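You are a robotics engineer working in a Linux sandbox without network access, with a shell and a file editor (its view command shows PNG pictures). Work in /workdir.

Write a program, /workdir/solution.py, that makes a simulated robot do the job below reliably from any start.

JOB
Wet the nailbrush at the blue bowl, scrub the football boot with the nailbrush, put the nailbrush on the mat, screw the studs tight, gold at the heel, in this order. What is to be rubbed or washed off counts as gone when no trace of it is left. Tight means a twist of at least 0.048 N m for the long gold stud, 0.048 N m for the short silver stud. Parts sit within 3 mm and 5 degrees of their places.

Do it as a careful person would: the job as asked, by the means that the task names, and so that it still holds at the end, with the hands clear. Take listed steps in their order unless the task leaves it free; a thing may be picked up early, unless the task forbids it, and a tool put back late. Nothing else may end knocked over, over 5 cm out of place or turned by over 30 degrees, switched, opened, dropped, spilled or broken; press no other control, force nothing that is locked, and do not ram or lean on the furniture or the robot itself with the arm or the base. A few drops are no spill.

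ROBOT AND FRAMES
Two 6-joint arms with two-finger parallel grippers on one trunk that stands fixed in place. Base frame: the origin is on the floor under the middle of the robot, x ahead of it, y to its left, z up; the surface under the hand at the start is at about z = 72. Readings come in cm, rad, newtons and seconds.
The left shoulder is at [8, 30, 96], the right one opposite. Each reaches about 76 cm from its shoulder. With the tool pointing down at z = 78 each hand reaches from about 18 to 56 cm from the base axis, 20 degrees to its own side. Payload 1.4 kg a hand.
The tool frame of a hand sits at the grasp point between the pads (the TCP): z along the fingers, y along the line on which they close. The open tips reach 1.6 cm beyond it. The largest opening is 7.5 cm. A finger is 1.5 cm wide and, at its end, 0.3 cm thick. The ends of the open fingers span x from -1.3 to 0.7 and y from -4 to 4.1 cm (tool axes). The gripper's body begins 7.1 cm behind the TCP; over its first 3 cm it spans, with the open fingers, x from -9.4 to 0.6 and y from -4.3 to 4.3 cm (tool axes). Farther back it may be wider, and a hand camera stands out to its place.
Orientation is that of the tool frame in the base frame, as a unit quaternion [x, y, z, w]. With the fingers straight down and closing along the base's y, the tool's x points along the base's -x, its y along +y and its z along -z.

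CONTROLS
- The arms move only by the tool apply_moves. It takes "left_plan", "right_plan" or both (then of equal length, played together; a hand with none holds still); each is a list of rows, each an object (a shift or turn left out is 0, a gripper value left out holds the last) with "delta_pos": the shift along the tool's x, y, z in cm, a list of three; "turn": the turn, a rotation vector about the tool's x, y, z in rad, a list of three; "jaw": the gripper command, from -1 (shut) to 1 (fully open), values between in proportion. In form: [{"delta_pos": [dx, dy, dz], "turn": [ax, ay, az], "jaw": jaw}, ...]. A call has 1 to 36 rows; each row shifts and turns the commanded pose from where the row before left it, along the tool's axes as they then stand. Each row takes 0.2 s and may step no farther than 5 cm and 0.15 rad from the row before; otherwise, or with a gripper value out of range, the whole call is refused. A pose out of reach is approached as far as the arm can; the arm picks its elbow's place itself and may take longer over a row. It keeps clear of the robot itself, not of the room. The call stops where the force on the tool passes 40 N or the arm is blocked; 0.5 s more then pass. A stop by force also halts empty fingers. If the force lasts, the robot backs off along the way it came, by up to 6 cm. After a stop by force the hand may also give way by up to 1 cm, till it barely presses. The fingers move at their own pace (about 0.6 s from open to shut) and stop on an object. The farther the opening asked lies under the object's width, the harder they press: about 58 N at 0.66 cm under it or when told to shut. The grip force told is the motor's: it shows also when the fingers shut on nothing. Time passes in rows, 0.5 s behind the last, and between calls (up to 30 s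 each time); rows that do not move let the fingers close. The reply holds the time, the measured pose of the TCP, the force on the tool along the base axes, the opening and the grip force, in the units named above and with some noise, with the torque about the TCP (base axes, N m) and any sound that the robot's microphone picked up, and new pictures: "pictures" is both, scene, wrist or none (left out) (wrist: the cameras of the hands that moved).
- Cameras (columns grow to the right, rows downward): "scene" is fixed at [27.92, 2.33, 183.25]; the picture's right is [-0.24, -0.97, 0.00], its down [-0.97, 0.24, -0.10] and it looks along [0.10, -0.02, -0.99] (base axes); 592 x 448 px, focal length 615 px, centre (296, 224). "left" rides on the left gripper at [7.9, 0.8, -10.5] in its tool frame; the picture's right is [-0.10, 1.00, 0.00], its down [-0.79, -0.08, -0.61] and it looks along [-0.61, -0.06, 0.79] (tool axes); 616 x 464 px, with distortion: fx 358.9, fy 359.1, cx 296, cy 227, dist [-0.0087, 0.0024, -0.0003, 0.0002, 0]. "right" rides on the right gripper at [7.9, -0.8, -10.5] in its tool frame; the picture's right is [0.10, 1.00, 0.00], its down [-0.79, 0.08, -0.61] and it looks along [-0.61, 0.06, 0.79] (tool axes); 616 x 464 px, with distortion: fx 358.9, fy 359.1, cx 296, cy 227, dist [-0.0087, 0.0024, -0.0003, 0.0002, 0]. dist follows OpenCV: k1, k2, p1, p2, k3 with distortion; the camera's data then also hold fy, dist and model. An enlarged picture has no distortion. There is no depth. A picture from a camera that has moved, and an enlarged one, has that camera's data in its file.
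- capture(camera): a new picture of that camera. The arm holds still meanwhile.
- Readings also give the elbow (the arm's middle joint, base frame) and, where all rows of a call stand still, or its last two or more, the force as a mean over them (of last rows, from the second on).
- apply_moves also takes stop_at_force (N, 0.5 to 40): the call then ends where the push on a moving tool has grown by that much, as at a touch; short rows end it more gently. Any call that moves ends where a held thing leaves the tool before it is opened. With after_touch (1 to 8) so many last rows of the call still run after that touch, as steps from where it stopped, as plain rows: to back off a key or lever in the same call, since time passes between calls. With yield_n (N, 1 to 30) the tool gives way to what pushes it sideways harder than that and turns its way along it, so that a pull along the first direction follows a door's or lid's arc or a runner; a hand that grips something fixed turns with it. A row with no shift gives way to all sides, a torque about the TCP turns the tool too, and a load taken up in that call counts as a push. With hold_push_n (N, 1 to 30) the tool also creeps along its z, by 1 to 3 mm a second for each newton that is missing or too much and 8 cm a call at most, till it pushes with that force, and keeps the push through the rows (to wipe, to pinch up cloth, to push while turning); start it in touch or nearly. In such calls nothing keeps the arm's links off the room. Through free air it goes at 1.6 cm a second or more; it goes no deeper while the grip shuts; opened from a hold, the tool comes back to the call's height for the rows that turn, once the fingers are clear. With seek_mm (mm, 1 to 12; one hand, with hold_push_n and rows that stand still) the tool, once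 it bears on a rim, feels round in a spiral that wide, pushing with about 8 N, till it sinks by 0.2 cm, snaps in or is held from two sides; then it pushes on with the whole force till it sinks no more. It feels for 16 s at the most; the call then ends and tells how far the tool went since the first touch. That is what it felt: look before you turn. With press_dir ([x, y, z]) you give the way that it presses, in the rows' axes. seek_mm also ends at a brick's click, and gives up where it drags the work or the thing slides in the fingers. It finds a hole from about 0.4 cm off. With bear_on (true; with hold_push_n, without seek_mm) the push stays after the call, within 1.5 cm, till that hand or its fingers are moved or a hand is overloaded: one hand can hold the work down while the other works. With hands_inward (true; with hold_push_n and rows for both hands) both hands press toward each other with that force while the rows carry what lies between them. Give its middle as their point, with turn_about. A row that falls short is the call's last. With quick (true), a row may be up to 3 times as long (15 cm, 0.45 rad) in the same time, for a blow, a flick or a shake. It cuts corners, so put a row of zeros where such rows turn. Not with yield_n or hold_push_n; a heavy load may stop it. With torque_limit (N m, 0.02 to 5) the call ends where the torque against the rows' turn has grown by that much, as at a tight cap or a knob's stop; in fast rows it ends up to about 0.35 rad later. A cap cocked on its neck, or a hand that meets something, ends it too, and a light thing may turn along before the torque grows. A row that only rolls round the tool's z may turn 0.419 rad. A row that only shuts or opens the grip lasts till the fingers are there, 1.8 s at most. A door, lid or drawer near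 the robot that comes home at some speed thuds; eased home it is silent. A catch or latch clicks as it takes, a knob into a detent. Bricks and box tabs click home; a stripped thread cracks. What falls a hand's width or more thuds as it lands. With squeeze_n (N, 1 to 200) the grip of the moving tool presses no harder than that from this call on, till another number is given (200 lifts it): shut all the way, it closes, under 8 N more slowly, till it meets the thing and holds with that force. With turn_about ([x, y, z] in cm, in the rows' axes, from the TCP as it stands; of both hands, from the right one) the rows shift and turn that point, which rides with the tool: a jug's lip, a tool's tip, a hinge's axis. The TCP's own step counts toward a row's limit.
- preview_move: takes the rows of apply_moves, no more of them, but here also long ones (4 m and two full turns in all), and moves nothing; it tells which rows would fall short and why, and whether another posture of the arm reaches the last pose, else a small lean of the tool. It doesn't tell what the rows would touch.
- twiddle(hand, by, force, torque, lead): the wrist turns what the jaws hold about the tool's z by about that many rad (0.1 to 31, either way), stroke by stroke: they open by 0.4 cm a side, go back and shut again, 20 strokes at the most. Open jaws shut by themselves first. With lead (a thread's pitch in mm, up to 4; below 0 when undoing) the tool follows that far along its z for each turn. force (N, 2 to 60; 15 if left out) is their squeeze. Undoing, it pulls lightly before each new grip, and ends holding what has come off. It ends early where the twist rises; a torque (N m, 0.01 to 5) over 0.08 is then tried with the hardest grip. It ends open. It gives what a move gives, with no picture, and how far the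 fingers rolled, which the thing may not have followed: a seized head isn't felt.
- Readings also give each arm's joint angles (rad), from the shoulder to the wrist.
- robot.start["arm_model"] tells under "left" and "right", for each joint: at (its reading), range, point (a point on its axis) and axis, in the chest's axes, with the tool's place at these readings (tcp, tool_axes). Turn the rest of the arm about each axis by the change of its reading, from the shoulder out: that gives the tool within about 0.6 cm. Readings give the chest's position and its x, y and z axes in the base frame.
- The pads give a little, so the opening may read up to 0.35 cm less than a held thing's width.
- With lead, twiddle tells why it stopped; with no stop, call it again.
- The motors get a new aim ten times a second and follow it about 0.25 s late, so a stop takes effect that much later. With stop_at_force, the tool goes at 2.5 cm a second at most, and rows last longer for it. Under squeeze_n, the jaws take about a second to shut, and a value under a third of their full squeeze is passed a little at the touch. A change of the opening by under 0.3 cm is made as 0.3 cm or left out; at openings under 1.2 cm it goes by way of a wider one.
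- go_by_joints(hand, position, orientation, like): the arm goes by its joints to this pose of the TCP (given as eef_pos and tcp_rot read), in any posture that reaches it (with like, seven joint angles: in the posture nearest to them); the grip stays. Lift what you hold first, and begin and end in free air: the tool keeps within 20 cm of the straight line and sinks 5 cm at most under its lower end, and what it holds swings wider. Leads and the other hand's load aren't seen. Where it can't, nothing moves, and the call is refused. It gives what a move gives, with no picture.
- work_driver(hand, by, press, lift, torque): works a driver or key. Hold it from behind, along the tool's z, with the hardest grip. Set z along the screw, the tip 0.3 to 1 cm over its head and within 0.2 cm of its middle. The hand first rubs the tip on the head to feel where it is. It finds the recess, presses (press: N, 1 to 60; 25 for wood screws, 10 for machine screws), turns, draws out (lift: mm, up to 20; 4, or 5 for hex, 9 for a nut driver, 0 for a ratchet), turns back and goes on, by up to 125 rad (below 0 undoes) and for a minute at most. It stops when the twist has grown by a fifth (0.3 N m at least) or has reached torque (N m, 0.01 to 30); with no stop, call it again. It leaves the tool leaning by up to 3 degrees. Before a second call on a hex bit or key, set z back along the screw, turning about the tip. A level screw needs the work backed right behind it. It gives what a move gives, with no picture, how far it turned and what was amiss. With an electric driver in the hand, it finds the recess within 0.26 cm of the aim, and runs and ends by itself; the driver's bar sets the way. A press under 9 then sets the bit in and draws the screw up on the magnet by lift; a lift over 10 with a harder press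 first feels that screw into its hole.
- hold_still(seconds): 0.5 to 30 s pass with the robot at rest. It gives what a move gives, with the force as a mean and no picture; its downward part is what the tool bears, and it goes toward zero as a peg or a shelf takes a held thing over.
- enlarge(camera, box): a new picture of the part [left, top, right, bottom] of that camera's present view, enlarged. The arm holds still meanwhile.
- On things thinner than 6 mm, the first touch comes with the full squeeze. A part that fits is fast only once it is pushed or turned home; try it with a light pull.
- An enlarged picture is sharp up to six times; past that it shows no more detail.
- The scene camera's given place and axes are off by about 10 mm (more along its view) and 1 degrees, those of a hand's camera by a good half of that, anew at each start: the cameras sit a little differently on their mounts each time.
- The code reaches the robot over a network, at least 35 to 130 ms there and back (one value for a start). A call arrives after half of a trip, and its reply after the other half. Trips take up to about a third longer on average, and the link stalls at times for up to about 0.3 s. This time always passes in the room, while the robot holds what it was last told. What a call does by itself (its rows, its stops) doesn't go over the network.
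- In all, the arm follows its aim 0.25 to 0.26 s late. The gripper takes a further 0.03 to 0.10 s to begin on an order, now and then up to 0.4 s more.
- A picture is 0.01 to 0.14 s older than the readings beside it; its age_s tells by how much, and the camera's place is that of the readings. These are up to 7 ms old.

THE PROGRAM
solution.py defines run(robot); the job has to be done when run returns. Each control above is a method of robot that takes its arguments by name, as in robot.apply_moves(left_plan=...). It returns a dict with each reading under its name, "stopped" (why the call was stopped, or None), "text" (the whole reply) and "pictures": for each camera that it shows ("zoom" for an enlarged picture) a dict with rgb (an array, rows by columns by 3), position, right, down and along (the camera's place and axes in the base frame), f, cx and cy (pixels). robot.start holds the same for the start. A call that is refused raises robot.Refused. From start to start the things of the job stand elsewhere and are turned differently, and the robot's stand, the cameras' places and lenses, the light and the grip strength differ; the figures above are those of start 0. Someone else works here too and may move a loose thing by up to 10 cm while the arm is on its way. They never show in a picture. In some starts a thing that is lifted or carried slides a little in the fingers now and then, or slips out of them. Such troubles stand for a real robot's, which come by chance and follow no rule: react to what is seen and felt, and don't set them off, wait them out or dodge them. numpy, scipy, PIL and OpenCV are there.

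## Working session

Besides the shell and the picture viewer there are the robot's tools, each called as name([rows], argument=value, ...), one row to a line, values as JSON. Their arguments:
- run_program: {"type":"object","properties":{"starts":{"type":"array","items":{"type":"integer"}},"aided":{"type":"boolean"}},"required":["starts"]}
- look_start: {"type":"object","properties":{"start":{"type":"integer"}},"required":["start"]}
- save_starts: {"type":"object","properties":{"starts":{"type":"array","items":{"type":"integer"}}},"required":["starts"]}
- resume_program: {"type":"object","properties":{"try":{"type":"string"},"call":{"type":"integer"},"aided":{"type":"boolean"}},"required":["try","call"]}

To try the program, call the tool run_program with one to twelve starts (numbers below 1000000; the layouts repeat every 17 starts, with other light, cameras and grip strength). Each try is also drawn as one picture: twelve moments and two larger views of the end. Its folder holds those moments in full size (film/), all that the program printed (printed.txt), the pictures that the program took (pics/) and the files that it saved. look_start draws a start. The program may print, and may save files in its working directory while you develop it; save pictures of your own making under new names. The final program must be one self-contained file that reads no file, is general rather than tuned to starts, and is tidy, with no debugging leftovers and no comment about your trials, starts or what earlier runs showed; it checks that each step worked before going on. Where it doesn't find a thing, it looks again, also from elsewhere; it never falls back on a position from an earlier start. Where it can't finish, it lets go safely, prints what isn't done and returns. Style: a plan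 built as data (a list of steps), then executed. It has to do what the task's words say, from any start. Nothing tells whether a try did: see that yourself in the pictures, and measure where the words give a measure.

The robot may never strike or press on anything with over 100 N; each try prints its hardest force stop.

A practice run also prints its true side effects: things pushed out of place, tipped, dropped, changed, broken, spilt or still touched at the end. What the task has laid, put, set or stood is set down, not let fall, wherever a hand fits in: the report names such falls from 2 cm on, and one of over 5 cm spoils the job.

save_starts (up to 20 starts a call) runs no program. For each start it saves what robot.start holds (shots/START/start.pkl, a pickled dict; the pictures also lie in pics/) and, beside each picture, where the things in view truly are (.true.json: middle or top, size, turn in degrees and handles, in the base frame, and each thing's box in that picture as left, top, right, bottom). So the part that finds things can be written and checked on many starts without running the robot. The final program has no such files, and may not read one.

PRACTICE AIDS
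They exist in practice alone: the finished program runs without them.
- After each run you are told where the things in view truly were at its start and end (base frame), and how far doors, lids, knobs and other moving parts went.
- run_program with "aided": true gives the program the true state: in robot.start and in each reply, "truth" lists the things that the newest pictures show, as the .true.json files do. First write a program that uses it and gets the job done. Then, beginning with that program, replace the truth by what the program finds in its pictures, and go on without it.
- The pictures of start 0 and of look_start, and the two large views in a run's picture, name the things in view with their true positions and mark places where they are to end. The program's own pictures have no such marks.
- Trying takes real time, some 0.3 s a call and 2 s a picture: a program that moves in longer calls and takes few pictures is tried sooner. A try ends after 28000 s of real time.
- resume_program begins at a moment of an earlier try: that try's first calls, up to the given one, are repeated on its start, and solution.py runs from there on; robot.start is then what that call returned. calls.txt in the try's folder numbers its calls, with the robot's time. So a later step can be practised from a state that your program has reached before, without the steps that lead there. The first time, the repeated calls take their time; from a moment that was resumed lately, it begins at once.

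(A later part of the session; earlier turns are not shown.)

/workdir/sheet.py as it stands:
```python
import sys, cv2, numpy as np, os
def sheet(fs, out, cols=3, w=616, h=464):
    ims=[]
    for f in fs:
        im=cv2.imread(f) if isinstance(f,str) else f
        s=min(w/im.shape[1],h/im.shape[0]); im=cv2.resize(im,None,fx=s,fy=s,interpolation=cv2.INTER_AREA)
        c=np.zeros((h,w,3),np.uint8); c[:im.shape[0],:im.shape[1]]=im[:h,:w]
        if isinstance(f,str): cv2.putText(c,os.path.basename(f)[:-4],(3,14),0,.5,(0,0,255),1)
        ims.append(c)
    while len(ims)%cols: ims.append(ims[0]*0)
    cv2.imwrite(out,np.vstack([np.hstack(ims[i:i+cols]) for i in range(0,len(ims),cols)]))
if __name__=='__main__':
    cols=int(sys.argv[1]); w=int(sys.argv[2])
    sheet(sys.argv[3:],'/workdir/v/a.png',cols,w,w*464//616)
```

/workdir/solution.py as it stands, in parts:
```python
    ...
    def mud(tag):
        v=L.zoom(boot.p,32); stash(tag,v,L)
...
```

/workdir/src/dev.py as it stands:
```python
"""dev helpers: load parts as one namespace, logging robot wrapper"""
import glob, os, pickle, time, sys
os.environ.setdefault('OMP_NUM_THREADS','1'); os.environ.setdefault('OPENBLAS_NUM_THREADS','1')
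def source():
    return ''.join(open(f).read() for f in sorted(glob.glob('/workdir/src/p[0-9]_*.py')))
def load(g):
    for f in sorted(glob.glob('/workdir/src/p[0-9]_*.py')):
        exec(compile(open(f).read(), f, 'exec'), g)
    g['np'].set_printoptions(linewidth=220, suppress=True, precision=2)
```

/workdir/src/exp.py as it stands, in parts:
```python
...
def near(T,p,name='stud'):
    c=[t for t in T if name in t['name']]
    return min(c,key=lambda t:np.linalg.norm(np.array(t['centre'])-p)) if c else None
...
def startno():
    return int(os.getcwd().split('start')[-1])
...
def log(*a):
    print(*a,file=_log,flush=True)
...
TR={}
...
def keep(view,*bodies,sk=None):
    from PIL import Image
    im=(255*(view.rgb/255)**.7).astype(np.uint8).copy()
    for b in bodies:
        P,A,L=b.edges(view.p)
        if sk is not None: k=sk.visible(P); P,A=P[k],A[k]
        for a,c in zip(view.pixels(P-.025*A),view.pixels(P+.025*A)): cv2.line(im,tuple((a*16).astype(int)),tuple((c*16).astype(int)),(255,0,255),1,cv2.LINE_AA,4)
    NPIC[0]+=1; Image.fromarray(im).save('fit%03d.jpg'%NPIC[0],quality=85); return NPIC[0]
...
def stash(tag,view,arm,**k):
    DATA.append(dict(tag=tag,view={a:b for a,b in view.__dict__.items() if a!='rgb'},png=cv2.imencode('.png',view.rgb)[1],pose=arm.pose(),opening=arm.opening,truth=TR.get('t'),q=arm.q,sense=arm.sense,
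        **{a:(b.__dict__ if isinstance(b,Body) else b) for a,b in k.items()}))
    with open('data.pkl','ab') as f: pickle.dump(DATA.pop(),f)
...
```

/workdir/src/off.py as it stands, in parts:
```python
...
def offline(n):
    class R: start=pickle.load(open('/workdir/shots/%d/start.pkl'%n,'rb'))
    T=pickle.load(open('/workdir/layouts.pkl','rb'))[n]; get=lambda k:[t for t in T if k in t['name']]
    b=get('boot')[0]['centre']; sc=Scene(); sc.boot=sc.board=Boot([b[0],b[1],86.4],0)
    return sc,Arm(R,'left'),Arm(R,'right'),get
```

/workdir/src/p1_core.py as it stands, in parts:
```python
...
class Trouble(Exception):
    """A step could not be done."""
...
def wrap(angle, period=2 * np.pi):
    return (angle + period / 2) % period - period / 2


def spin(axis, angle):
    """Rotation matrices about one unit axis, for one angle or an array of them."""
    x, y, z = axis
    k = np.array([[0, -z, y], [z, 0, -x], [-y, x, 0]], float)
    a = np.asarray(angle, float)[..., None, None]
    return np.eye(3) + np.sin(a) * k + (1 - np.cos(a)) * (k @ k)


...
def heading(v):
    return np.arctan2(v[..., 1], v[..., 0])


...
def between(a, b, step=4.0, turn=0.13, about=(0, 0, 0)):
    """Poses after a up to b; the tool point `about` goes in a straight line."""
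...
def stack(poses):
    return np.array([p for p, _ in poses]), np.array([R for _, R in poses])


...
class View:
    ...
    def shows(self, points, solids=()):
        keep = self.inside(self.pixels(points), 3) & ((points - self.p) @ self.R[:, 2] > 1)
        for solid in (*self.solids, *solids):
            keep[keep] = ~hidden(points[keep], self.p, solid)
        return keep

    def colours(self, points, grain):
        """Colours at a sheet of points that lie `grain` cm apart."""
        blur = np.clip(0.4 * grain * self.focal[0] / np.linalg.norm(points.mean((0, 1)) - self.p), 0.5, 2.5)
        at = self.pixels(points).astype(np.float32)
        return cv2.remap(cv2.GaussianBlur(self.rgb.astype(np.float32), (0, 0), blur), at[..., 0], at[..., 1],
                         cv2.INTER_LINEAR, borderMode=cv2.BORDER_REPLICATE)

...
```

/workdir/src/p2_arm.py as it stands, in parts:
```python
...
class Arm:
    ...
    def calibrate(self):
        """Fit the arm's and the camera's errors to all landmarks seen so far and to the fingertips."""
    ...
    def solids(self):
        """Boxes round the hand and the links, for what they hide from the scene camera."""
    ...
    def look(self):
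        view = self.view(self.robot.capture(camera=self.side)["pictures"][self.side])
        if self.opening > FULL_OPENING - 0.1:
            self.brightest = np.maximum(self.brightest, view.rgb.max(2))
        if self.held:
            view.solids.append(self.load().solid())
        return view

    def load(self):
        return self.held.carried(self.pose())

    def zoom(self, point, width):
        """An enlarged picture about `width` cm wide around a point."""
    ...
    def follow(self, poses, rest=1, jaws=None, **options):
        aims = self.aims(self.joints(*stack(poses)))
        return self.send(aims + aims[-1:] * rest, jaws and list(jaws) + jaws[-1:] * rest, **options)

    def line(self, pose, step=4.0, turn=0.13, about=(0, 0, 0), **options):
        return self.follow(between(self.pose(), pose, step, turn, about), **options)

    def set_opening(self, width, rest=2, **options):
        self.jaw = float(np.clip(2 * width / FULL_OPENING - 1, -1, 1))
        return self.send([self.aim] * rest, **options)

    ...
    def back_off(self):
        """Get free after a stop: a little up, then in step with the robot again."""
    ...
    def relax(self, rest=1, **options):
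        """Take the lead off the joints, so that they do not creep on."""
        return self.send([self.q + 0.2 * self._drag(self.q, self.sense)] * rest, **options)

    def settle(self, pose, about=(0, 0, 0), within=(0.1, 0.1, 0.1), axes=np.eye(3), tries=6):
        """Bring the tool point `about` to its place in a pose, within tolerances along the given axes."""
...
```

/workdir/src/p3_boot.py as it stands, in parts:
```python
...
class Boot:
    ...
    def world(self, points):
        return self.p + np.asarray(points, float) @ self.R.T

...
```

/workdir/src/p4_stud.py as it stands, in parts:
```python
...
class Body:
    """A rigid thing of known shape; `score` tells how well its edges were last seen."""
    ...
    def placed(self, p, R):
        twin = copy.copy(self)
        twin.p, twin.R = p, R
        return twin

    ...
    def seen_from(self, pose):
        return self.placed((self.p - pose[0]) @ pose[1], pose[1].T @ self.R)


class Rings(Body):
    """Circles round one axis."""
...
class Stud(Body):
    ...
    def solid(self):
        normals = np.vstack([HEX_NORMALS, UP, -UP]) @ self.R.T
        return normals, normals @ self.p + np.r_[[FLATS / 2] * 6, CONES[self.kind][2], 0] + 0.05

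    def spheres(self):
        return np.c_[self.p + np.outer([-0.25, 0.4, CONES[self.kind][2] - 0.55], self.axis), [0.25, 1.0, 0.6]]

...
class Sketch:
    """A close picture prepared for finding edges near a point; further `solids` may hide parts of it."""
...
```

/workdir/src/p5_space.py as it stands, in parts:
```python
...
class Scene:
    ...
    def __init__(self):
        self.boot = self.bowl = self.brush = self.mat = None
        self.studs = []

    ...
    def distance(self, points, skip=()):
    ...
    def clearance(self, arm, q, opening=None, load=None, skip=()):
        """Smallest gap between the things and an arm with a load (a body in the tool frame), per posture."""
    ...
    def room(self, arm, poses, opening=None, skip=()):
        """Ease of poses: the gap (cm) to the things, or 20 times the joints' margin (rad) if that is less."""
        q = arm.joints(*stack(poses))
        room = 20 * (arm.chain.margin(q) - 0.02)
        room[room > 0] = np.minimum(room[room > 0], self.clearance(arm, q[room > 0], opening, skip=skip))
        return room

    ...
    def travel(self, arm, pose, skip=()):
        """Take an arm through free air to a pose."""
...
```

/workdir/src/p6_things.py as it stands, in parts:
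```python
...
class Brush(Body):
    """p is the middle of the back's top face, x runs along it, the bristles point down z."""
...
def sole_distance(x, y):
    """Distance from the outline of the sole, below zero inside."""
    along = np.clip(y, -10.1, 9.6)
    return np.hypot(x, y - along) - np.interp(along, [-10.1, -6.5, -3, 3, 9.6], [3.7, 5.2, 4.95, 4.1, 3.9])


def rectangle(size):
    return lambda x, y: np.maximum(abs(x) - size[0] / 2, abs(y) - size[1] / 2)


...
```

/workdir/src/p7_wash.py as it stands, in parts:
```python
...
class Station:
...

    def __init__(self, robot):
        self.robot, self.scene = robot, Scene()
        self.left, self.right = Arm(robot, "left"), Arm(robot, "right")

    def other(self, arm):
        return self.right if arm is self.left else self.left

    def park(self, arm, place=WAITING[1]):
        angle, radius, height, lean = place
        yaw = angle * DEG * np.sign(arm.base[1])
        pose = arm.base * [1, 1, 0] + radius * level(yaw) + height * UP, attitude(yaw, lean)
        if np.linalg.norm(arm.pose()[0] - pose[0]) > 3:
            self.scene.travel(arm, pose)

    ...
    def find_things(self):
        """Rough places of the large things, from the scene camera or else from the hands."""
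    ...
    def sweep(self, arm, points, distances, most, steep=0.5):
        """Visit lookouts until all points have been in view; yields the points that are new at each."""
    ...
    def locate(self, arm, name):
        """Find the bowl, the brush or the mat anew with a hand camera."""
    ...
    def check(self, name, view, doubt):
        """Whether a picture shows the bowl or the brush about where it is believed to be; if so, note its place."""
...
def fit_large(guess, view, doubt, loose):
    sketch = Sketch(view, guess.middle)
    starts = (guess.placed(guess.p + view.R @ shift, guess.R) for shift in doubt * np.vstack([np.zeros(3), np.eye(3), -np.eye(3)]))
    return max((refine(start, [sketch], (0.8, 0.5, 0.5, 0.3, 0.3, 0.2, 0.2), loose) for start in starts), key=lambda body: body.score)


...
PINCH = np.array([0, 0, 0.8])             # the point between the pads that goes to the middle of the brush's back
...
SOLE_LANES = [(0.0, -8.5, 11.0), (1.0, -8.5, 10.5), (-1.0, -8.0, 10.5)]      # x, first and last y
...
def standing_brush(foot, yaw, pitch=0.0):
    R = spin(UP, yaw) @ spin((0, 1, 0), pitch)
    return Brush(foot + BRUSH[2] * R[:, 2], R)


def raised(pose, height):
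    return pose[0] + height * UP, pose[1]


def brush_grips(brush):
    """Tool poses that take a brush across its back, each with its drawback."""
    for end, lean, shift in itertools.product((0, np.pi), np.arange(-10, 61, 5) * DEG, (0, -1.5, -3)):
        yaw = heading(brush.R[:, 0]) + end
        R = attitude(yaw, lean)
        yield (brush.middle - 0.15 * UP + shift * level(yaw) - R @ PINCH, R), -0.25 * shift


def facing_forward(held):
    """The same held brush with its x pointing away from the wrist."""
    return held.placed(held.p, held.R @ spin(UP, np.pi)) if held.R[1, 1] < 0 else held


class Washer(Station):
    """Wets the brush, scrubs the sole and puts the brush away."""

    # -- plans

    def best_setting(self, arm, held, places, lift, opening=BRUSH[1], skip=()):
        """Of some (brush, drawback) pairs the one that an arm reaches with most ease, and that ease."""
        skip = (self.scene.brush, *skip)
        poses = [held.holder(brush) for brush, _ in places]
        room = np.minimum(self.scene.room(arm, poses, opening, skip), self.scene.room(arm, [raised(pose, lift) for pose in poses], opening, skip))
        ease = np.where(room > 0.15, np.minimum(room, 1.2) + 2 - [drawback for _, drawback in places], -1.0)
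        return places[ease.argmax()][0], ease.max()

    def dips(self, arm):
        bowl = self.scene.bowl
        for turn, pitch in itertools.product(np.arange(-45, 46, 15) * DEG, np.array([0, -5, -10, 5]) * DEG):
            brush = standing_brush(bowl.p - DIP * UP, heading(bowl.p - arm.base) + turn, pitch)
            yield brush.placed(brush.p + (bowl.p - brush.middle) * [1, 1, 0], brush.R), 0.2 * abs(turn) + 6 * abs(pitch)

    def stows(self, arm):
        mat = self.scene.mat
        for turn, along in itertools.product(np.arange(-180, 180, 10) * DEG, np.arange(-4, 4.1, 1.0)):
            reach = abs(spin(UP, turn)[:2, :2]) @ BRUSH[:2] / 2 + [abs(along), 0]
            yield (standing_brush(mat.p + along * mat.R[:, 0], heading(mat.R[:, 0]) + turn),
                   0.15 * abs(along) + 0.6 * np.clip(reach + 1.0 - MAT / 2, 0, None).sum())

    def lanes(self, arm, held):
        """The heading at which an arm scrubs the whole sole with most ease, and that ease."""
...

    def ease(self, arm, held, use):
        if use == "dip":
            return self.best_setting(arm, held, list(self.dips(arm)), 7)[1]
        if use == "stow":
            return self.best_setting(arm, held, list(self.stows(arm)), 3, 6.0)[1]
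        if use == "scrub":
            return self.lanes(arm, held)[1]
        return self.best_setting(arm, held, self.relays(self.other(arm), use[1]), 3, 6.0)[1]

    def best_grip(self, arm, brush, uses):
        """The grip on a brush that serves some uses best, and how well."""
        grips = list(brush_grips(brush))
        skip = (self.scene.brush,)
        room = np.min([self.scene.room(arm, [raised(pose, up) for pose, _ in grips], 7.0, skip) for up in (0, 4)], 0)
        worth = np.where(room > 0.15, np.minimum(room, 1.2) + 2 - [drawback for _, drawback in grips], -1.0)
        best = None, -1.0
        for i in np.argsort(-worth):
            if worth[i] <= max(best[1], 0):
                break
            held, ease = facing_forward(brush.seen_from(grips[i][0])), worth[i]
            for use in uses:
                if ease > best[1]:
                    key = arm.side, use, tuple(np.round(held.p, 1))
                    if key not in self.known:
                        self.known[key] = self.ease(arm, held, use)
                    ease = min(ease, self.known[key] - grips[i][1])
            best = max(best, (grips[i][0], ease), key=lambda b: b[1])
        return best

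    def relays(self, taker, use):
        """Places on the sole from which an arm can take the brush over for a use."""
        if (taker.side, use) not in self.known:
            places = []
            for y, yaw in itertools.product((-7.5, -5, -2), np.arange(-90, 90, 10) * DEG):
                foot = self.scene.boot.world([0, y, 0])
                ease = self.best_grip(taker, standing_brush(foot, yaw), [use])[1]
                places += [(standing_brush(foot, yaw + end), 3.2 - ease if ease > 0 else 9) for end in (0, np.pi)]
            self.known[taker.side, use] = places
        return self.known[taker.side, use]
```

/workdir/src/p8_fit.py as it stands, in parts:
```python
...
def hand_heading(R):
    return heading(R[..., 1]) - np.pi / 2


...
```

```bash
cd /workdir; python3 - <<'E'
def sub(f,a,b,n=1):
    s=open(f).read(); assert a in s,(f,a); open(f,'w').write(s.replace(a,b) if n==0 else s.replace(a,b,n))
def cut(f,a,b,new=''):
    s=open(f).read(); i=s.index(a); j=s.index(b,i) if b else len(s); open(f,'w').write(s[:i]+new+s[j:]); return s[i:j]
f='src/p7_wash.py'
sub(f,'R), -0.25 * shift','R), -0.25 * shift + 1.2 * max(0, abs(lean - 0.65) - 0.15)')
sub(f,'''    # -- plans
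''','''    def __init__(self, robot):
        super().__init__(robot)
        self.known = {}

    # -- plans
''')
cut(f,'    def ease(','    def best_grip','''    def ease(self, arm, held, use):
        """How well a grip serves a use: one of the arm's own, or (the arm to take over, its uses)."""
        if use == "dip":
            return self.best_setting(arm, held, list(self.dips(arm)), 7)[1]
        if use == "stow":
            return self.best_setting(arm, held, list(self.stows(arm)), 3, 6.0)[1]
        if use == "scrub":
            return self.lanes(arm, held)[1]
        return self.best_setting(arm, held, self.relays(*use), 3, 6.0)[1]

''')
cut(f,'    def relays(',None,'''    def relays(self, taker, uses):
        """Places on the sole, or else on the table, from which an arm can take the brush over for its uses."""
        if (taker, uses) not in self.known:
            scene, places = self.scene, []
            feet = [(scene.boot.world([0, y, 0]), 0.0) for y in (-8, -5)]
            feet += [(np.array([x, y, scene.table]), 1.0) for x in (32, 39, 46, 53) for y in (-14, -9, -4, 1)]
            for (foot, drawback), yaw in itertools.product(feet, np.arange(-90, 90, 15) * DEG):
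                brush = standing_brush(foot, yaw)
                outline = brush.spheres()[::2, :3]
                if drawback and (scene.distance(outline, (scene.brush,)).min() < 2.5
                                 or rectangle(MAT)(*((outline - scene.mat.p) @ scene.mat.R).T[:2]).min() < 2):
                    continue
                ease = self.best_grip(taker, brush, uses)[1]
                places += [(standing_brush(foot, yaw + end), 3.2 - ease + drawback if ease > 0 else 9) for end in (0, np.pi)]
            self.known[taker, uses] = places
        return self.known[taker, uses]

    # -- handling

    def feel_brush(self, arm):
        """Make sure that the brush is still in the hand, and see how it sits there."""
        view = arm.view(self.robot.capture(camera=arm.side)["pictures"][arm.side])
        seen = fit_large(arm.load(), view, 0.6, (1.0, 0.2))
        if abs(arm.opening - BRUSH[1]) > 0.6:
            self.scene.brush, arm.held = arm.load(), None
            raise Trouble("the brush left the hand")
        if seen.score > 0.3:
            arm.held = seen.seen_from(arm.pose())
        return view

    def take_brush(self, arm, grip):
        scene = self.scene
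        held = scene.brush.seen_from(grip)
        scene.travel(arm, raised(grip, 4))
        for height in (0.8, 0):
            if not self.check("brush", arm.look(), 1.0) or np.linalg.norm(held.holder(scene.brush)[0] - grip[0]) > 2.5:
                raise Trouble("the brush is not where it was")
            arm.line(raised(held.holder(scene.brush), height), step=1.2)
        arm.set_opening(0, rest=6, squeeze_n=60)
        arm.held, scene.brush = facing_forward(scene.brush.seen_from(arm.pose())), None
        arm.line(raised(arm.pose(), 3), step=1.2)
        self.feel_brush(arm)

    def set_brush(self, arm, place):
        self.scene.travel(arm, raised(arm.held.holder(place), 3))
        self.feel_brush(arm)
        arm.line(raised(arm.held.holder(place), -0.5), step=0.8, rest=2)
        arm.relax()
        self.scene.brush, arm.held = arm.load(), None
        arm.set_opening(6.0, rest=3)
        arm.line(raised(arm.pose(), 4), step=1.5)
        arm.set_opening(FULL_OPENING)

    def hold_brush(self, arm, use, wish=()):
        """Get the brush into a hand in a grip that serves a use, and if it can be, a further one."""
        other, options = self.other(arm), [(use, *wish), (use,)]
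        for _ in range(4):
            holder = arm if arm.held else other if other.held else None
            if holder:
                self.feel_brush(holder)
                if holder is arm and self.ease(arm, arm.held, use) > 0:
                    return
                choices = [self.best_setting(holder, holder.held, self.relays(arm, uses), 3, 6.0) for uses in options]
                place, ease = choices[0] if choices[0][1] > choices[1][1] - 0.6 else choices[1]
                if ease <= 0:
                    raise Trouble("there is no place to pass the brush on")
                self.park(self.other(holder))
                self.set_brush(holder, place)
            for hand, wanted in ((arm, options), (other, [((arm, (use,)),)]), (arm, [((arm, (use,)),)])):
                if any(self.best_grip(hand, self.scene.brush, uses)[0] for uses in wanted):
                    break
            hand.set_opening(FULL_OPENING)
            brush = self.locate(hand, "brush")
            grips = [self.best_grip(hand, brush, uses) for uses in wanted]
            grip = grips[0][0] if grips[0][1] > max(0, grips[-1][1] - 0.6) else grips[-1][0]
            if grip:
                self.take_brush(hand, grip)
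        raise Trouble("the brush cannot be taken")

    # -- steps

    def wet_brush(self):
        arm, scene = self.right, self.scene
        self.locate(arm, "bowl")
        self.hold_brush(arm, "dip", [(self.left, ("scrub",))])
        place = self.best_setting(arm, arm.held, list(self.dips(arm)), 7)[0]
        for height in (7.5, 4.5):
            bowl = scene.bowl.p
            scene.travel(arm, raised(arm.held.holder(place), height))
            dry = self.feel_brush(arm)
            dry.solids.append(arm.load().solid())
            if not self.check("bowl", dry, 1.0) or np.linalg.norm(scene.bowl.p - bowl) > 2.5:
                raise Trouble("the bowl is not where it was")
            place = place.placed(place.p + scene.bowl.p - bowl, place.R)
        pose, before = arm.held.holder(place), bristle_tone(dry, arm.load())
        arm.line(raised(pose, 4), step=1)
        arm.settle(raised(pose, 4), PINCH, (0.15, 0.15, 0.3), tries=2)
        arm.line(pose, step=0.6, rest=12)
        self.depth = arm.load().foot[2] - scene.bowl.p[2]
        arm.line(raised(pose, 4.5), step=0.6, rest=12)
        self.tones = before, bristle_tone(self.feel_brush(arm), arm.load())

    def mud_left(self, arm):
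        """Area (square cm) of the sole that still shows a trace of mud."""
        boot, grain = self.scene.boot, 0.1
        local = np.stack(np.meshgrid(np.arange(-5.5, 5.5, grain), np.arange(-13, 13.5, grain), [0], indexing="ij"), -1)[:, :, 0]
        bare = (sole_distance(local[..., 0], local[..., 1]) < -1.0) & (np.linalg.norm(local[..., None, :] - SOCKETS, axis=-1).min(-1) > 1.25)
        points, stain = boot.world(local), np.full(bare.shape, np.inf)
        for part in self.sweep(arm, points[5::10, 5::10][bare[5::10, 5::10]], (22, 27, 33), 4):
            view = arm.zoom((part.min(0) + part.max(0)) / 2, 1.4 * np.linalg.norm(np.ptp(part, axis=0)) + 4)
            seen = view.shows(points.reshape(-1, 3), [arm.load().solid()] if arm.held else []).reshape(bare.shape)
            seen = (bare & ndimage.binary_erosion(seen, iterations=7)).astype(np.float32)
            tone = np.log(view.colours(points, grain).mean(-1) + 5)
            tone = cv2.GaussianBlur(tone * seen, (0, 0), 2) / np.maximum(cv2.GaussianBlur(seen, (0, 0), 2), 1e-6)
            clean = cv2.erode(cv2.dilate(tone * seen, np.ones((21, 21))) + 9 * (1 - seen), np.ones((21, 21)))
            stain = np.where(seen > 0, np.minimum(stain, clean - tone), stain)
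            self.debug = view, tone * seen, stain
        return (np.nan_to_num(stain, posinf=0) > 0.03).sum() * grain ** 2

    def scrub_once(self, arm, force, rounds):
        boot = self.scene.boot
        yaw = self.lanes(arm, arm.held)[0]

        def at(x, y, height):
            return raised(arm.held.holder(standing_brush(boot.world([x, y, 0]), yaw)), height)

        self.scene.travel(arm, at(0, 0, 2.5))
        self.feel_brush(arm)
        arm.line(at(0, 0, 0.7), step=0.8, rest=3)
        free, height = arm.force[2], 0.0
        while height > -2.5:
            arm.follow([at(0, 0, height)], rest=2)
            if arm.force[2] - free > force:
                break
            height -= 0.25
        self.pressed = height, arm.force[2] - free, arm.load().foot[2] - boot.p[2]
        here = at(0, 0, height)
        for x, *ends in SOLE_LANES[:rounds]:
            poses = []
            for y in (*ends, 0):
                poses += between(poses[-1] if poses else here, at(x, y, height), 2.2)
            here = poses[-1]
            if not arm.follow(poses, rest=0):
                arm.back_off()
                raise Trouble("the scrubbing was stopped")
        arm.line(at(0, 0, 3), step=1.5)

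    def stow_brush(self):
        arm = self.left if self.left.held and self.ease(self.left, self.left.held, "stow") > 2 else self.right
        self.hold_brush(arm, "stow")
        self.locate(arm, "mat")
        self.set_brush(arm, self.best_setting(arm, arm.held, list(self.stows(arm)), 3, 6.0)[0])
        brush, mat = self.locate(arm, "brush"), self.scene.mat
        if rectangle(MAT)(*((brush.spheres()[:, :3] - mat.p) @ mat.R).T[:2]).max() > 0:
            raise Trouble("the brush is not on the mat")


def bristle_tone(view, brush):
    """Brightness of the bristles at the near end of a held brush, against that of its back."""
    def tone(low, high):
        y, z = np.meshgrid(np.linspace(-1, 1, 60), np.linspace(low, high, 20))
        return np.percentile(view.colours(brush.p + np.stack([0 * y - 4.7, y, z], -1) @ brush.R.T, 0.02)[..., 0], 70)

    return tone(-3.1, -2.4) / tone(-1.3, -0.6)
''')
sub('src/p5_space.py','''        room[room > 0] = np.minimum(room[room > 0], self.clearance(arm, q[room > 0], opening, skip=skip))
''','''        if (room > 0).any():
            room[room > 0] = np.minimum(room[room > 0], self.clearance(arm, q[room > 0], opening, skip=skip))
''')
E
cat >> src/off.py <<'E'
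def station(n,C):
    sc,L,A,get=offline(n); J=C(L.robot); J.scene=sc
    b=get('brush')[0]; sc.brush=Brush(np.r_[b['centre'][:2],76],spin(UP,b['yaw']*DEG)); sc.bowl=Rings(np.r_[get('bowl')[0]['centre'][:2],77],BOWL_RIM); sc.mat=Body(np.array(get('mat')[0]['top']),spin(UP,np.pi/2))
    return J,get
ln=lambda P:'lean %.0f head %.0f'%(np.arccos(-P[1][2,2])/DEG,wrap(hand_heading(P[1]))/DEG) if P else 'NONE'
E
python3 - <<'E'
exec(open('/workdir/src/off.py').read())
for n in (0,2,4,9,13,16):
    J,get=station(n,Washer); sc=J.scene; t=time.time()
    P,e=J.best_grip(J.right,sc.brush,['dip',(J.left,('scrub',))]); out=[n,ln(P),'%.1f'%e,'diponly %.1f'%J.best_grip(J.right,sc.brush,['dip'])[1]]
    if P:
        held=facing_forward(sc.brush.seen_from(P)); b,e=J.best_setting(J.right,held,list(J.dips(J.right)),7); out+=['dip t%.0f %.1f'%(b.tilt/DEG,e)]
        b,e=J.best_setting(J.right,held,J.relays(J.left,('scrub',)),3,6.); out+=['relay %s yaw %.0f %.1f'%(b.foot,heading(b.R[:,0])/DEG,e), 'both %.1f'%J.best_setting(J.right,held,J.relays(J.left,('scrub','stow')),3,6.)[1]]
        sc.brush=b; P,e=J.best_grip(J.left,b,['scrub']); held=facing_forward(b.seen_from(P)); out+=['L',ln(P),'%.1f'%e,'lane %.0f'%(J.lanes(J.left,held)[0]/DEG),'stow %.1f'%J.ease(J.left,held,'stow'),'back %.1f'%J.ease(J.left,held,(J.right,('stow',)))]
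    print(*out,'%.1fs'%(time.time()-t))
E
```

```text
0 lean 40 head 94 3.1 diponly 3.2 dip t0 3.2 relay [50.   1.  86.4] yaw 90 3.1 both 3.1 L lean 45 head -90 3.1 lane 4 stow 3.2 back 3.2 1.5s
2 lean 45 head 34 2.2 diponly 2.9 dip t5 2.5 relay [ 32. -14.  72.] yaw 90 2.2 both 2.2 L lean 45 head -90 3.2 lane 4 stow 3.2 back 2.2 4.3s
4 lean 55 head -25 2.4 diponly 3.2 dip t0 2.6 relay [60.  11.  86.4] yaw 30 3.2 both 3.2 L lean 45 head 30 3.2 lane -2 stow 3.2 back 2.9 4.7s
9 lean 50 head 85 2.9 diponly 3.2 dip t0 3.0 relay [60.   6.  86.4] yaw 15 3.2 both 3.2 L lean 45 head 15 3.2 lane 3 stow 3.2 back 3.1 4.6s
13 lean 40 head 115 2.2 diponly 3.2 dip t0 3.2 relay [ 32. -14.  72.] yaw 90 2.2 both 2.2 L lean 45 head -90 3.2 lane -2 stow 3.2 back 2.9 4.9s
16 lean 35 head 48 2.4 diponly 3.2 dip t0 3.2 relay [50.  11.  86.4] yaw 45 2.4 both 2.4 L lean 45 head 45 3.2 lane -4 stow 3.2 back 3.2 2.0s
```

```bash
cd /workdir; cat >> src/exp.py <<'E'
STD=('clock','_eef_pos','_tcp_rot','_contact_force','_moment','_opening','_grip_force','_joint angles','_elbow','chest','_mean force','picture')
def tap(robot):
    """log odd reply lines, keep newest truth"""
    for name in ('apply_moves','go_by_joints','capture','enlarge','hold_still'):
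        def w(real=getattr(robot,name),name=name,**k):
            r=real(**k); TR['clock']=r.get('clock',TR.get('clock')); TR['n']=TR.get('n',0)+1
            if r.get('truth'): TR['all']=r['truth']
            odd=[l for l in r['text'].split('\n') if l.strip() and not any(s in l.split(':')[0] for s in STD)]
            if name in('apply_moves','go_by_joints') and (odd or r['stopped']): log('    !',TR['n'],name,r['stopped'],' / '.join(odd)[:300])
            return r
        setattr(robot,name,w)
def trace(obj,*names):
    for name in names:
        def w(*a,real=getattr(obj,name),name=name,**k):
            log('t%.0f #%d'%(TR.get('clock') or 0,TR.get('n',0)),name,*[x.side if isinstance(x,Arm) else x for x in a if isinstance(x,(str,Arm,int,float))])
            return real(*a,**k)
        setattr(obj,name,w)
def tru(name,p=0):
    t=near(TR.get('all',[]),p,name); return 'truth %s y%s t%s'%(t.get('centre',t.get('top')),t.get('yaw'),t.get('tilt')) if t else 'truth -'
def spy_large():
    g=globals(); f=g['fit_large']
    def fit_large(guess,view,*a):
        b=f(guess,view,*a); i=keep(view,b,sk=Sketch(view,b.middle)); br=isinstance(b,Brush)
        log('   fit',i,'brush' if br else 'bowl','%.2f'%b.score,b.p-(1.85*b.axis if br else 2.5*UP),'y%.0f t%.1f'%(heading(b.R[:,0])/DEG,b.tilt/DEG),'moved',b.p-guess.p,tru('brush' if br else 'bowl')); return b
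    g['fit_large']=fit_large
E
cat > solution.py <<'E'
import sys; sys.path.insert(0,'/workdir/src')
import dev,pickle,time; dev.load(globals()); exec(open('/workdir/src/exp.py').read())
@guard
def run(robot):
    n=startno(); tap(robot); spy_large(); J=Washer(robot); sc=J.scene; L,A=J.left,J.right
    trace(J,'calibrate','locate','take_brush','set_brush','hold_brush','scrub_once','mud_left','wet_brush','stow_brush')
    J.find_things(); log(sc.boot.p,sc.boot.yaw,sc.bowl.p,sc.brush.p,sc.mat.p)
    for arm,c in ((L,7),(A,4)):
        J.calibrate(arm,c); e=arm.error; log('cal',len(arm.sightings),arm.tips is not None,'%.2f'%arm.calibrate(),e[:6]/DEG,e[6:9])
    force={1:4,2:10,13:10}.get(n,7)
    if n!=11: J.wet_brush(); log('wet',J.depth,J.tones)
    J.hold_brush(L,'scrub',['stow']); J.park(A)
    for i in range(7):
        m=J.mud_left(L); log('MUD',i,'%.1f'%m,tru('boot')); v,tone,stain=J.debug; stash('mud',v,L,tone=tone.astype(np.float16),stain=stain.astype(np.float16))
        if i==6: break
        for k in range(1 if i<4 else 3): J.scrub_once(L,force,1 if i<2 else 3); log('  pressed',np.round(J.pressed,2))
    J.stow_brush(); J.park(L); J.park(A)
E
git add -A >/dev/null; git commit -qm wip
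```

```text
bash: git: command not found
bash: git: command not found
```

run_program(starts=[0,1,2,7,11,15], aided=true)

```text
start 0: the program ran to its end; ended at 90 s after 55 calls; force stops 0; side effects: none; picture: runs/016_start0/film.png
truly, at the start (base frame, cm): nailbrush middle [37.1, -24.2, 74.1], turned 94.0 degrees; blue bowl middle [54.9, -23.9, 74.5], turned -18.0 degrees; football boot middle [50.0, 9.0, 82.0], turned -90.0 degrees; mat top [36.5, -25.0, 72.3], turned -90.0 degrees; long gold stud middle [40.4, 15.7, 74.1], turned -122.0 degrees; long gold stud middle [28.1, 5.3, 72.8], turned 9.0 degrees; short silver stud middle [35.8, 26.9, 73.9], turned 66.0 degrees; short silver stud middle [37.5, 11.5, 74.3], turned -39.0 degrees; short silver stud middle [41.5, 4.5, 73.9], turned 89.0 degrees; short silver stud middle [42.5, -9.2, 73.9], turned 153.0 degrees; iron shoe last middle [50.0, 9.0, 79.0], turned -90.0 degrees; small green work board middle [45.0, 9.0, 72.9], turned -90.0 degrees; leaflet middle [80.9, 43.5, 85.3], turned -90.0 degrees
truly, at the end (base frame, cm): nailbrush middle [37.1, -24.2, 74.1], turned 94.0 degrees; blue bowl middle [54.9, -23.9, 74.5], turned -18.0 degrees; football boot middle [50.0, 9.0, 82.0], turned -90.0 degrees; mat top [36.5, -25.0, 72.3], turned -90.0 degrees; long gold stud middle [40.4, 15.7, 74.1], turned -122.0 degrees; long gold stud middle [28.1, 5.3, 72.8], turned 9.0 degrees; short silver stud middle [35.8, 26.9, 73.9], turned 66.0 degrees; short silver stud middle [37.5, 11.5, 74.3], turned -39.0 degrees; short silver stud middle [41.5, 4.5, 73.9], turned 89.0 degrees; short silver stud middle [42.5, -9.2, 73.9], turned 153.0 degrees
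EXC Trouble('the bowl was not found')

start 1: the program ran to its end; ended at 423 s after 231 calls; force stops 0; side effects: none; picture: runs/016_start1/film.png
truly, at the start (base frame, cm): nailbrush middle [31.9, -20.1, 74.1], turned 90.0 degrees; blue bowl middle [54.4, -24.8, 74.5], turned -122.0 degrees; football boot middle [50.0, 14.0, 82.0], turned -90.0 degrees; mat top [36.5, -20.0, 72.3], turned -90.0 degrees; long gold stud middle [32.5, 24.6, 74.1], turned -175.0 degrees; long gold stud middle [32.5, 12.6, 74.1], turned -98.0 degrees; short silver stud middle [42.7, 31.4, 73.9], turned 116.0 degrees; short silver stud middle [40.4, 21.9, 73.9], turned 146.0 degrees; short silver stud middle [32.6, 3.8, 73.9], turned 123.0 degrees; short silver stud middle [43.1, -1.1, 73.9], turned 108.0 degrees; iron shoe last middle [50.0, 14.0, 79.0], turned -90.0 degrees; small green work board middle [45.0, 14.0, 72.9], turned -90.0 degrees
truly, at the end (base frame, cm): nailbrush middle [36.1, -20.0, 74.1], turned -109.0 degrees; blue bowl middle [54.3, -24.8, 74.5], turned -122.0 degrees; football boot middle [50.1, 14.0, 82.0], turned -90.0 degrees; mat top [36.5, -20.0, 72.3], turned -90.0 degrees; long gold stud middle [32.5, 24.6, 74.1], turned -175.0 degrees; long gold stud middle [32.5, 12.6, 74.1], turned -98.0 degrees; short silver stud middle [42.7, 31.4, 73.9], turned 116.0 degrees; short silver stud middle [32.6, 3.8, 73.9], turned 123.0 degrees; short silver stud middle [43.1, -1.1, 73.9], turned 107.0 degrees

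start 2: the program ran to its end; ended at 160 s after 98 calls; force stops 0; side effects: boot brush on the floor; picture: runs/016_start2/film.png
truly, at the start (base frame, cm): nailbrush middle [42.3, -8.2, 74.1], turned 34.0 degrees; blue bowl middle [71.9, -10.8, 74.5], turned 80.0 degrees; football boot middle [60.0, 24.0, 82.0], turned -90.0 degrees; mat top [46.5, -10.0, 72.3], turned -90.0 degrees; long gold stud middle [42.9, 33.0, 74.1], turned 57.0 degrees; long gold stud middle [51.4, 22.9, 74.1], turned -152.0 degrees; short silver stud middle [49.2, 42.2, 73.9], turned 137.0 degrees; short silver stud middle [44.8, 25.6, 73.9], turned -148.0 degrees; short silver stud middle [40.8, 18.9, 73.0], turned 118.0 degrees; short silver stud middle [49.6, 7.4, 73.9], turned 40.0 degrees; small green work board middle [55.0, 24.0, 72.9], turned -90.0 degrees; iron shoe last middle [60.0, 24.0, 79.0], turned -90.0 degrees
truly, at the end (base frame, cm): blue bowl middle [71.4, -11.1, 74.5], turned 81.0 degrees; football boot middle [60.0, 24.0, 82.0], turned -90.0 degrees; mat top [46.5, -10.0, 72.3], turned -90.0 degrees; long gold stud middle [42.9, 33.0, 74.1], turned 57.0 degrees; long gold stud middle [51.4, 22.9, 74.1], turned -152.0 degrees; short silver stud middle [49.2, 42.2, 73.9], turned 137.0 degrees; short silver stud middle [44.8, 25.6, 73.9], turned -148.0 degrees; short silver stud middle [40.8, 18.9, 73.0], turned 118.0 degrees; short silver stud middle [49.6, 7.4, 73.9], turned 40.0 degrees
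EXC Trouble('the brush was not found')

start 7: the program ran to its end; ended at 127 s after 75 calls; force stops 0; side effects: nailbrush was let fall 3 cm into its place; picture: runs/016_start7/film.png
truly, at the start (base frame, cm): nailbrush middle [31.2, -10.4, 74.1], turned -70.0 degrees; blue bowl middle [51.6, -13.8, 74.5], turned 90.0 degrees; football boot middle [50.0, 19.0, 82.0], turned -90.0 degrees; mat top [36.5, -15.0, 72.3], turned -90.0 degrees; long gold stud middle [37.5, 26.5, 74.5], turned -90.0 degrees; long gold stud middle [33.4, 16.3, 74.1], turned -130.0 degrees; short silver stud middle [28.8, 34.4, 73.0], turned 55.0 degrees; short silver stud middle [40.0, 18.0, 73.9], turned 82.0 degrees; short silver stud middle [30.9, 10.9, 73.0], turned -142.0 degrees; short silver stud middle [36.2, -0.3, 73.9], turned 11.0 degrees; iron shoe last middle [50.0, 19.0, 79.0], turned -90.0 degrees; small green work board middle [45.0, 19.0, 72.9], turned -90.0 degrees
truly, at the end (base frame, cm): nailbrush middle [33.8, -11.7, 74.1], turned -99.0 degrees; blue bowl middle [51.6, -13.8, 74.5], turned 90.0 degrees; football boot middle [50.0, 19.0, 82.0], turned -90.0 degrees; mat top [36.5, -15.0, 72.3], turned -90.0 degrees; long gold stud middle [37.5, 26.5, 74.5], turned -90.0 degrees; long gold stud middle [33.4, 16.3, 74.1], turned -130.0 degrees; short silver stud middle [28.8, 34.4, 73.0], turned 55.0 degrees; short silver stud middle [40.0, 18.0, 73.9], turned 82.0 degrees; short silver stud middle [30.9, 10.9, 73.0], turned -142.0 degrees; short silver stud middle [36.2, -0.3, 73.9], turned 11.0 degrees; small green work board middle [45.0, 19.0, 72.9], turned -90.0 degrees; iron shoe last middle [50.0, 19.0, 79.0], turned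 -90.0 degrees
EXC Trouble('the right arm was stopped on its way')

start 11: the program ran to its end; ended at 441 s after 243 calls; force stops 0; side effects: none; picture: runs/016_start11/film.png
truly, at the start (base frame, cm): nailbrush middle [34.8, -30.1, 74.1], turned 14.0 degrees; blue bowl middle [51.3, -22.0, 74.5], turned 88.0 degrees; football boot middle [50.0, 9.0, 82.0], turned -90.0 degrees; mat top [36.5, -25.0, 72.3], turned -90.0 degrees; long gold stud middle [29.7, 18.5, 72.9], turned 67.0 degrees; long gold stud middle [33.2, 4.1, 74.1], turned -130.0 degrees; short silver stud middle [40.9, 21.5, 73.9], turned -79.0 degrees; short silver stud middle [39.7, 11.8, 73.8], turned 56.0 degrees; short silver stud middle [42.0, -3.5, 73.9], turned 89.0 degrees; short silver stud middle [37.3, -10.4, 73.9], turned 137.0 degrees; iron shoe last middle [50.0, 9.0, 79.0], turned -90.0 degrees; small green work board middle [45.0, 9.0, 72.9], turned -90.0 degrees; leaflet middle [80.9, 43.5, 85.3], turned -90.0 degrees
truly, at the end (base frame, cm): nailbrush middle [38.3, -24.9, 74.1], turned -92.0 degrees; blue bowl middle [51.3, -22.0, 74.5], turned 88.0 degrees; football boot middle [50.1, 9.0, 82.0], turned -90.0 degrees; long gold stud middle [29.7, 18.5, 72.9], turned 67.0 degrees; long gold stud middle [33.2, 4.1, 74.1], turned -130.0 degrees; short silver stud middle [39.7, 11.8, 73.9], turned 56.0 degrees; short silver stud middle [42.0, -3.5, 73.9], turned 89.0 degrees; short silver stud middle [37.3, -10.4, 73.9], turned 137.0 degrees; small green work board middle [45.1, 9.0, 72.9], turned -90.0 degrees; iron shoe last middle [50.1, 9.0, 79.0], turned -90.0 degrees
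EXC Trouble('the left arm cannot reach there')

start 15: the program ran to its end; ended at 482 s after 274 calls; force stops 0; side effects: none; picture: runs/016_start15/film.png
truly, at the start (base frame, cm): nailbrush middle [29.7, -15.2, 74.1], turned -66.0 degrees; blue bowl middle [54.0, -19.3, 74.5], turned 116.0 degrees; football boot middle [45.0, 19.0, 82.0], turned -90.0 degrees; mat top [31.5, -15.0, 72.3], turned -90.0 degrees; long gold stud middle [37.1, 33.0, 74.1], turned -173.0 degrees; long gold stud middle [28.9, 21.8, 73.8], turned -104.0 degrees; short silver stud middle [41.4, 36.9, 73.9], turned 136.0 degrees; short silver stud middle [36.1, 24.2, 73.9], turned -71.0 degrees; short silver stud middle [37.1, 14.2, 73.9], turned 88.0 degrees; short silver stud middle [31.6, 3.7, 73.9], turned -28.0 degrees; iron shoe last middle [45.0, 19.0, 79.0], turned -90.0 degrees; small green work board middle [40.0, 19.0, 72.9], turned -90.0 degrees; leaflet middle [75.9, 8.5, 85.3], turned -90.0 degrees; leaflet middle [75.9, 53.5, 85.3], turned -90.0 degrees
truly, at the end (base frame, cm): nailbrush middle [31.6, -14.7, 74.1], turned -110.0 degrees; blue bowl middle [54.0, -19.3, 74.5], turned 117.0 degrees; football boot middle [45.1, 19.0, 82.0], turned -90.0 degrees; mat top [31.5, -15.0, 72.3], turned -90.0 degrees
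```

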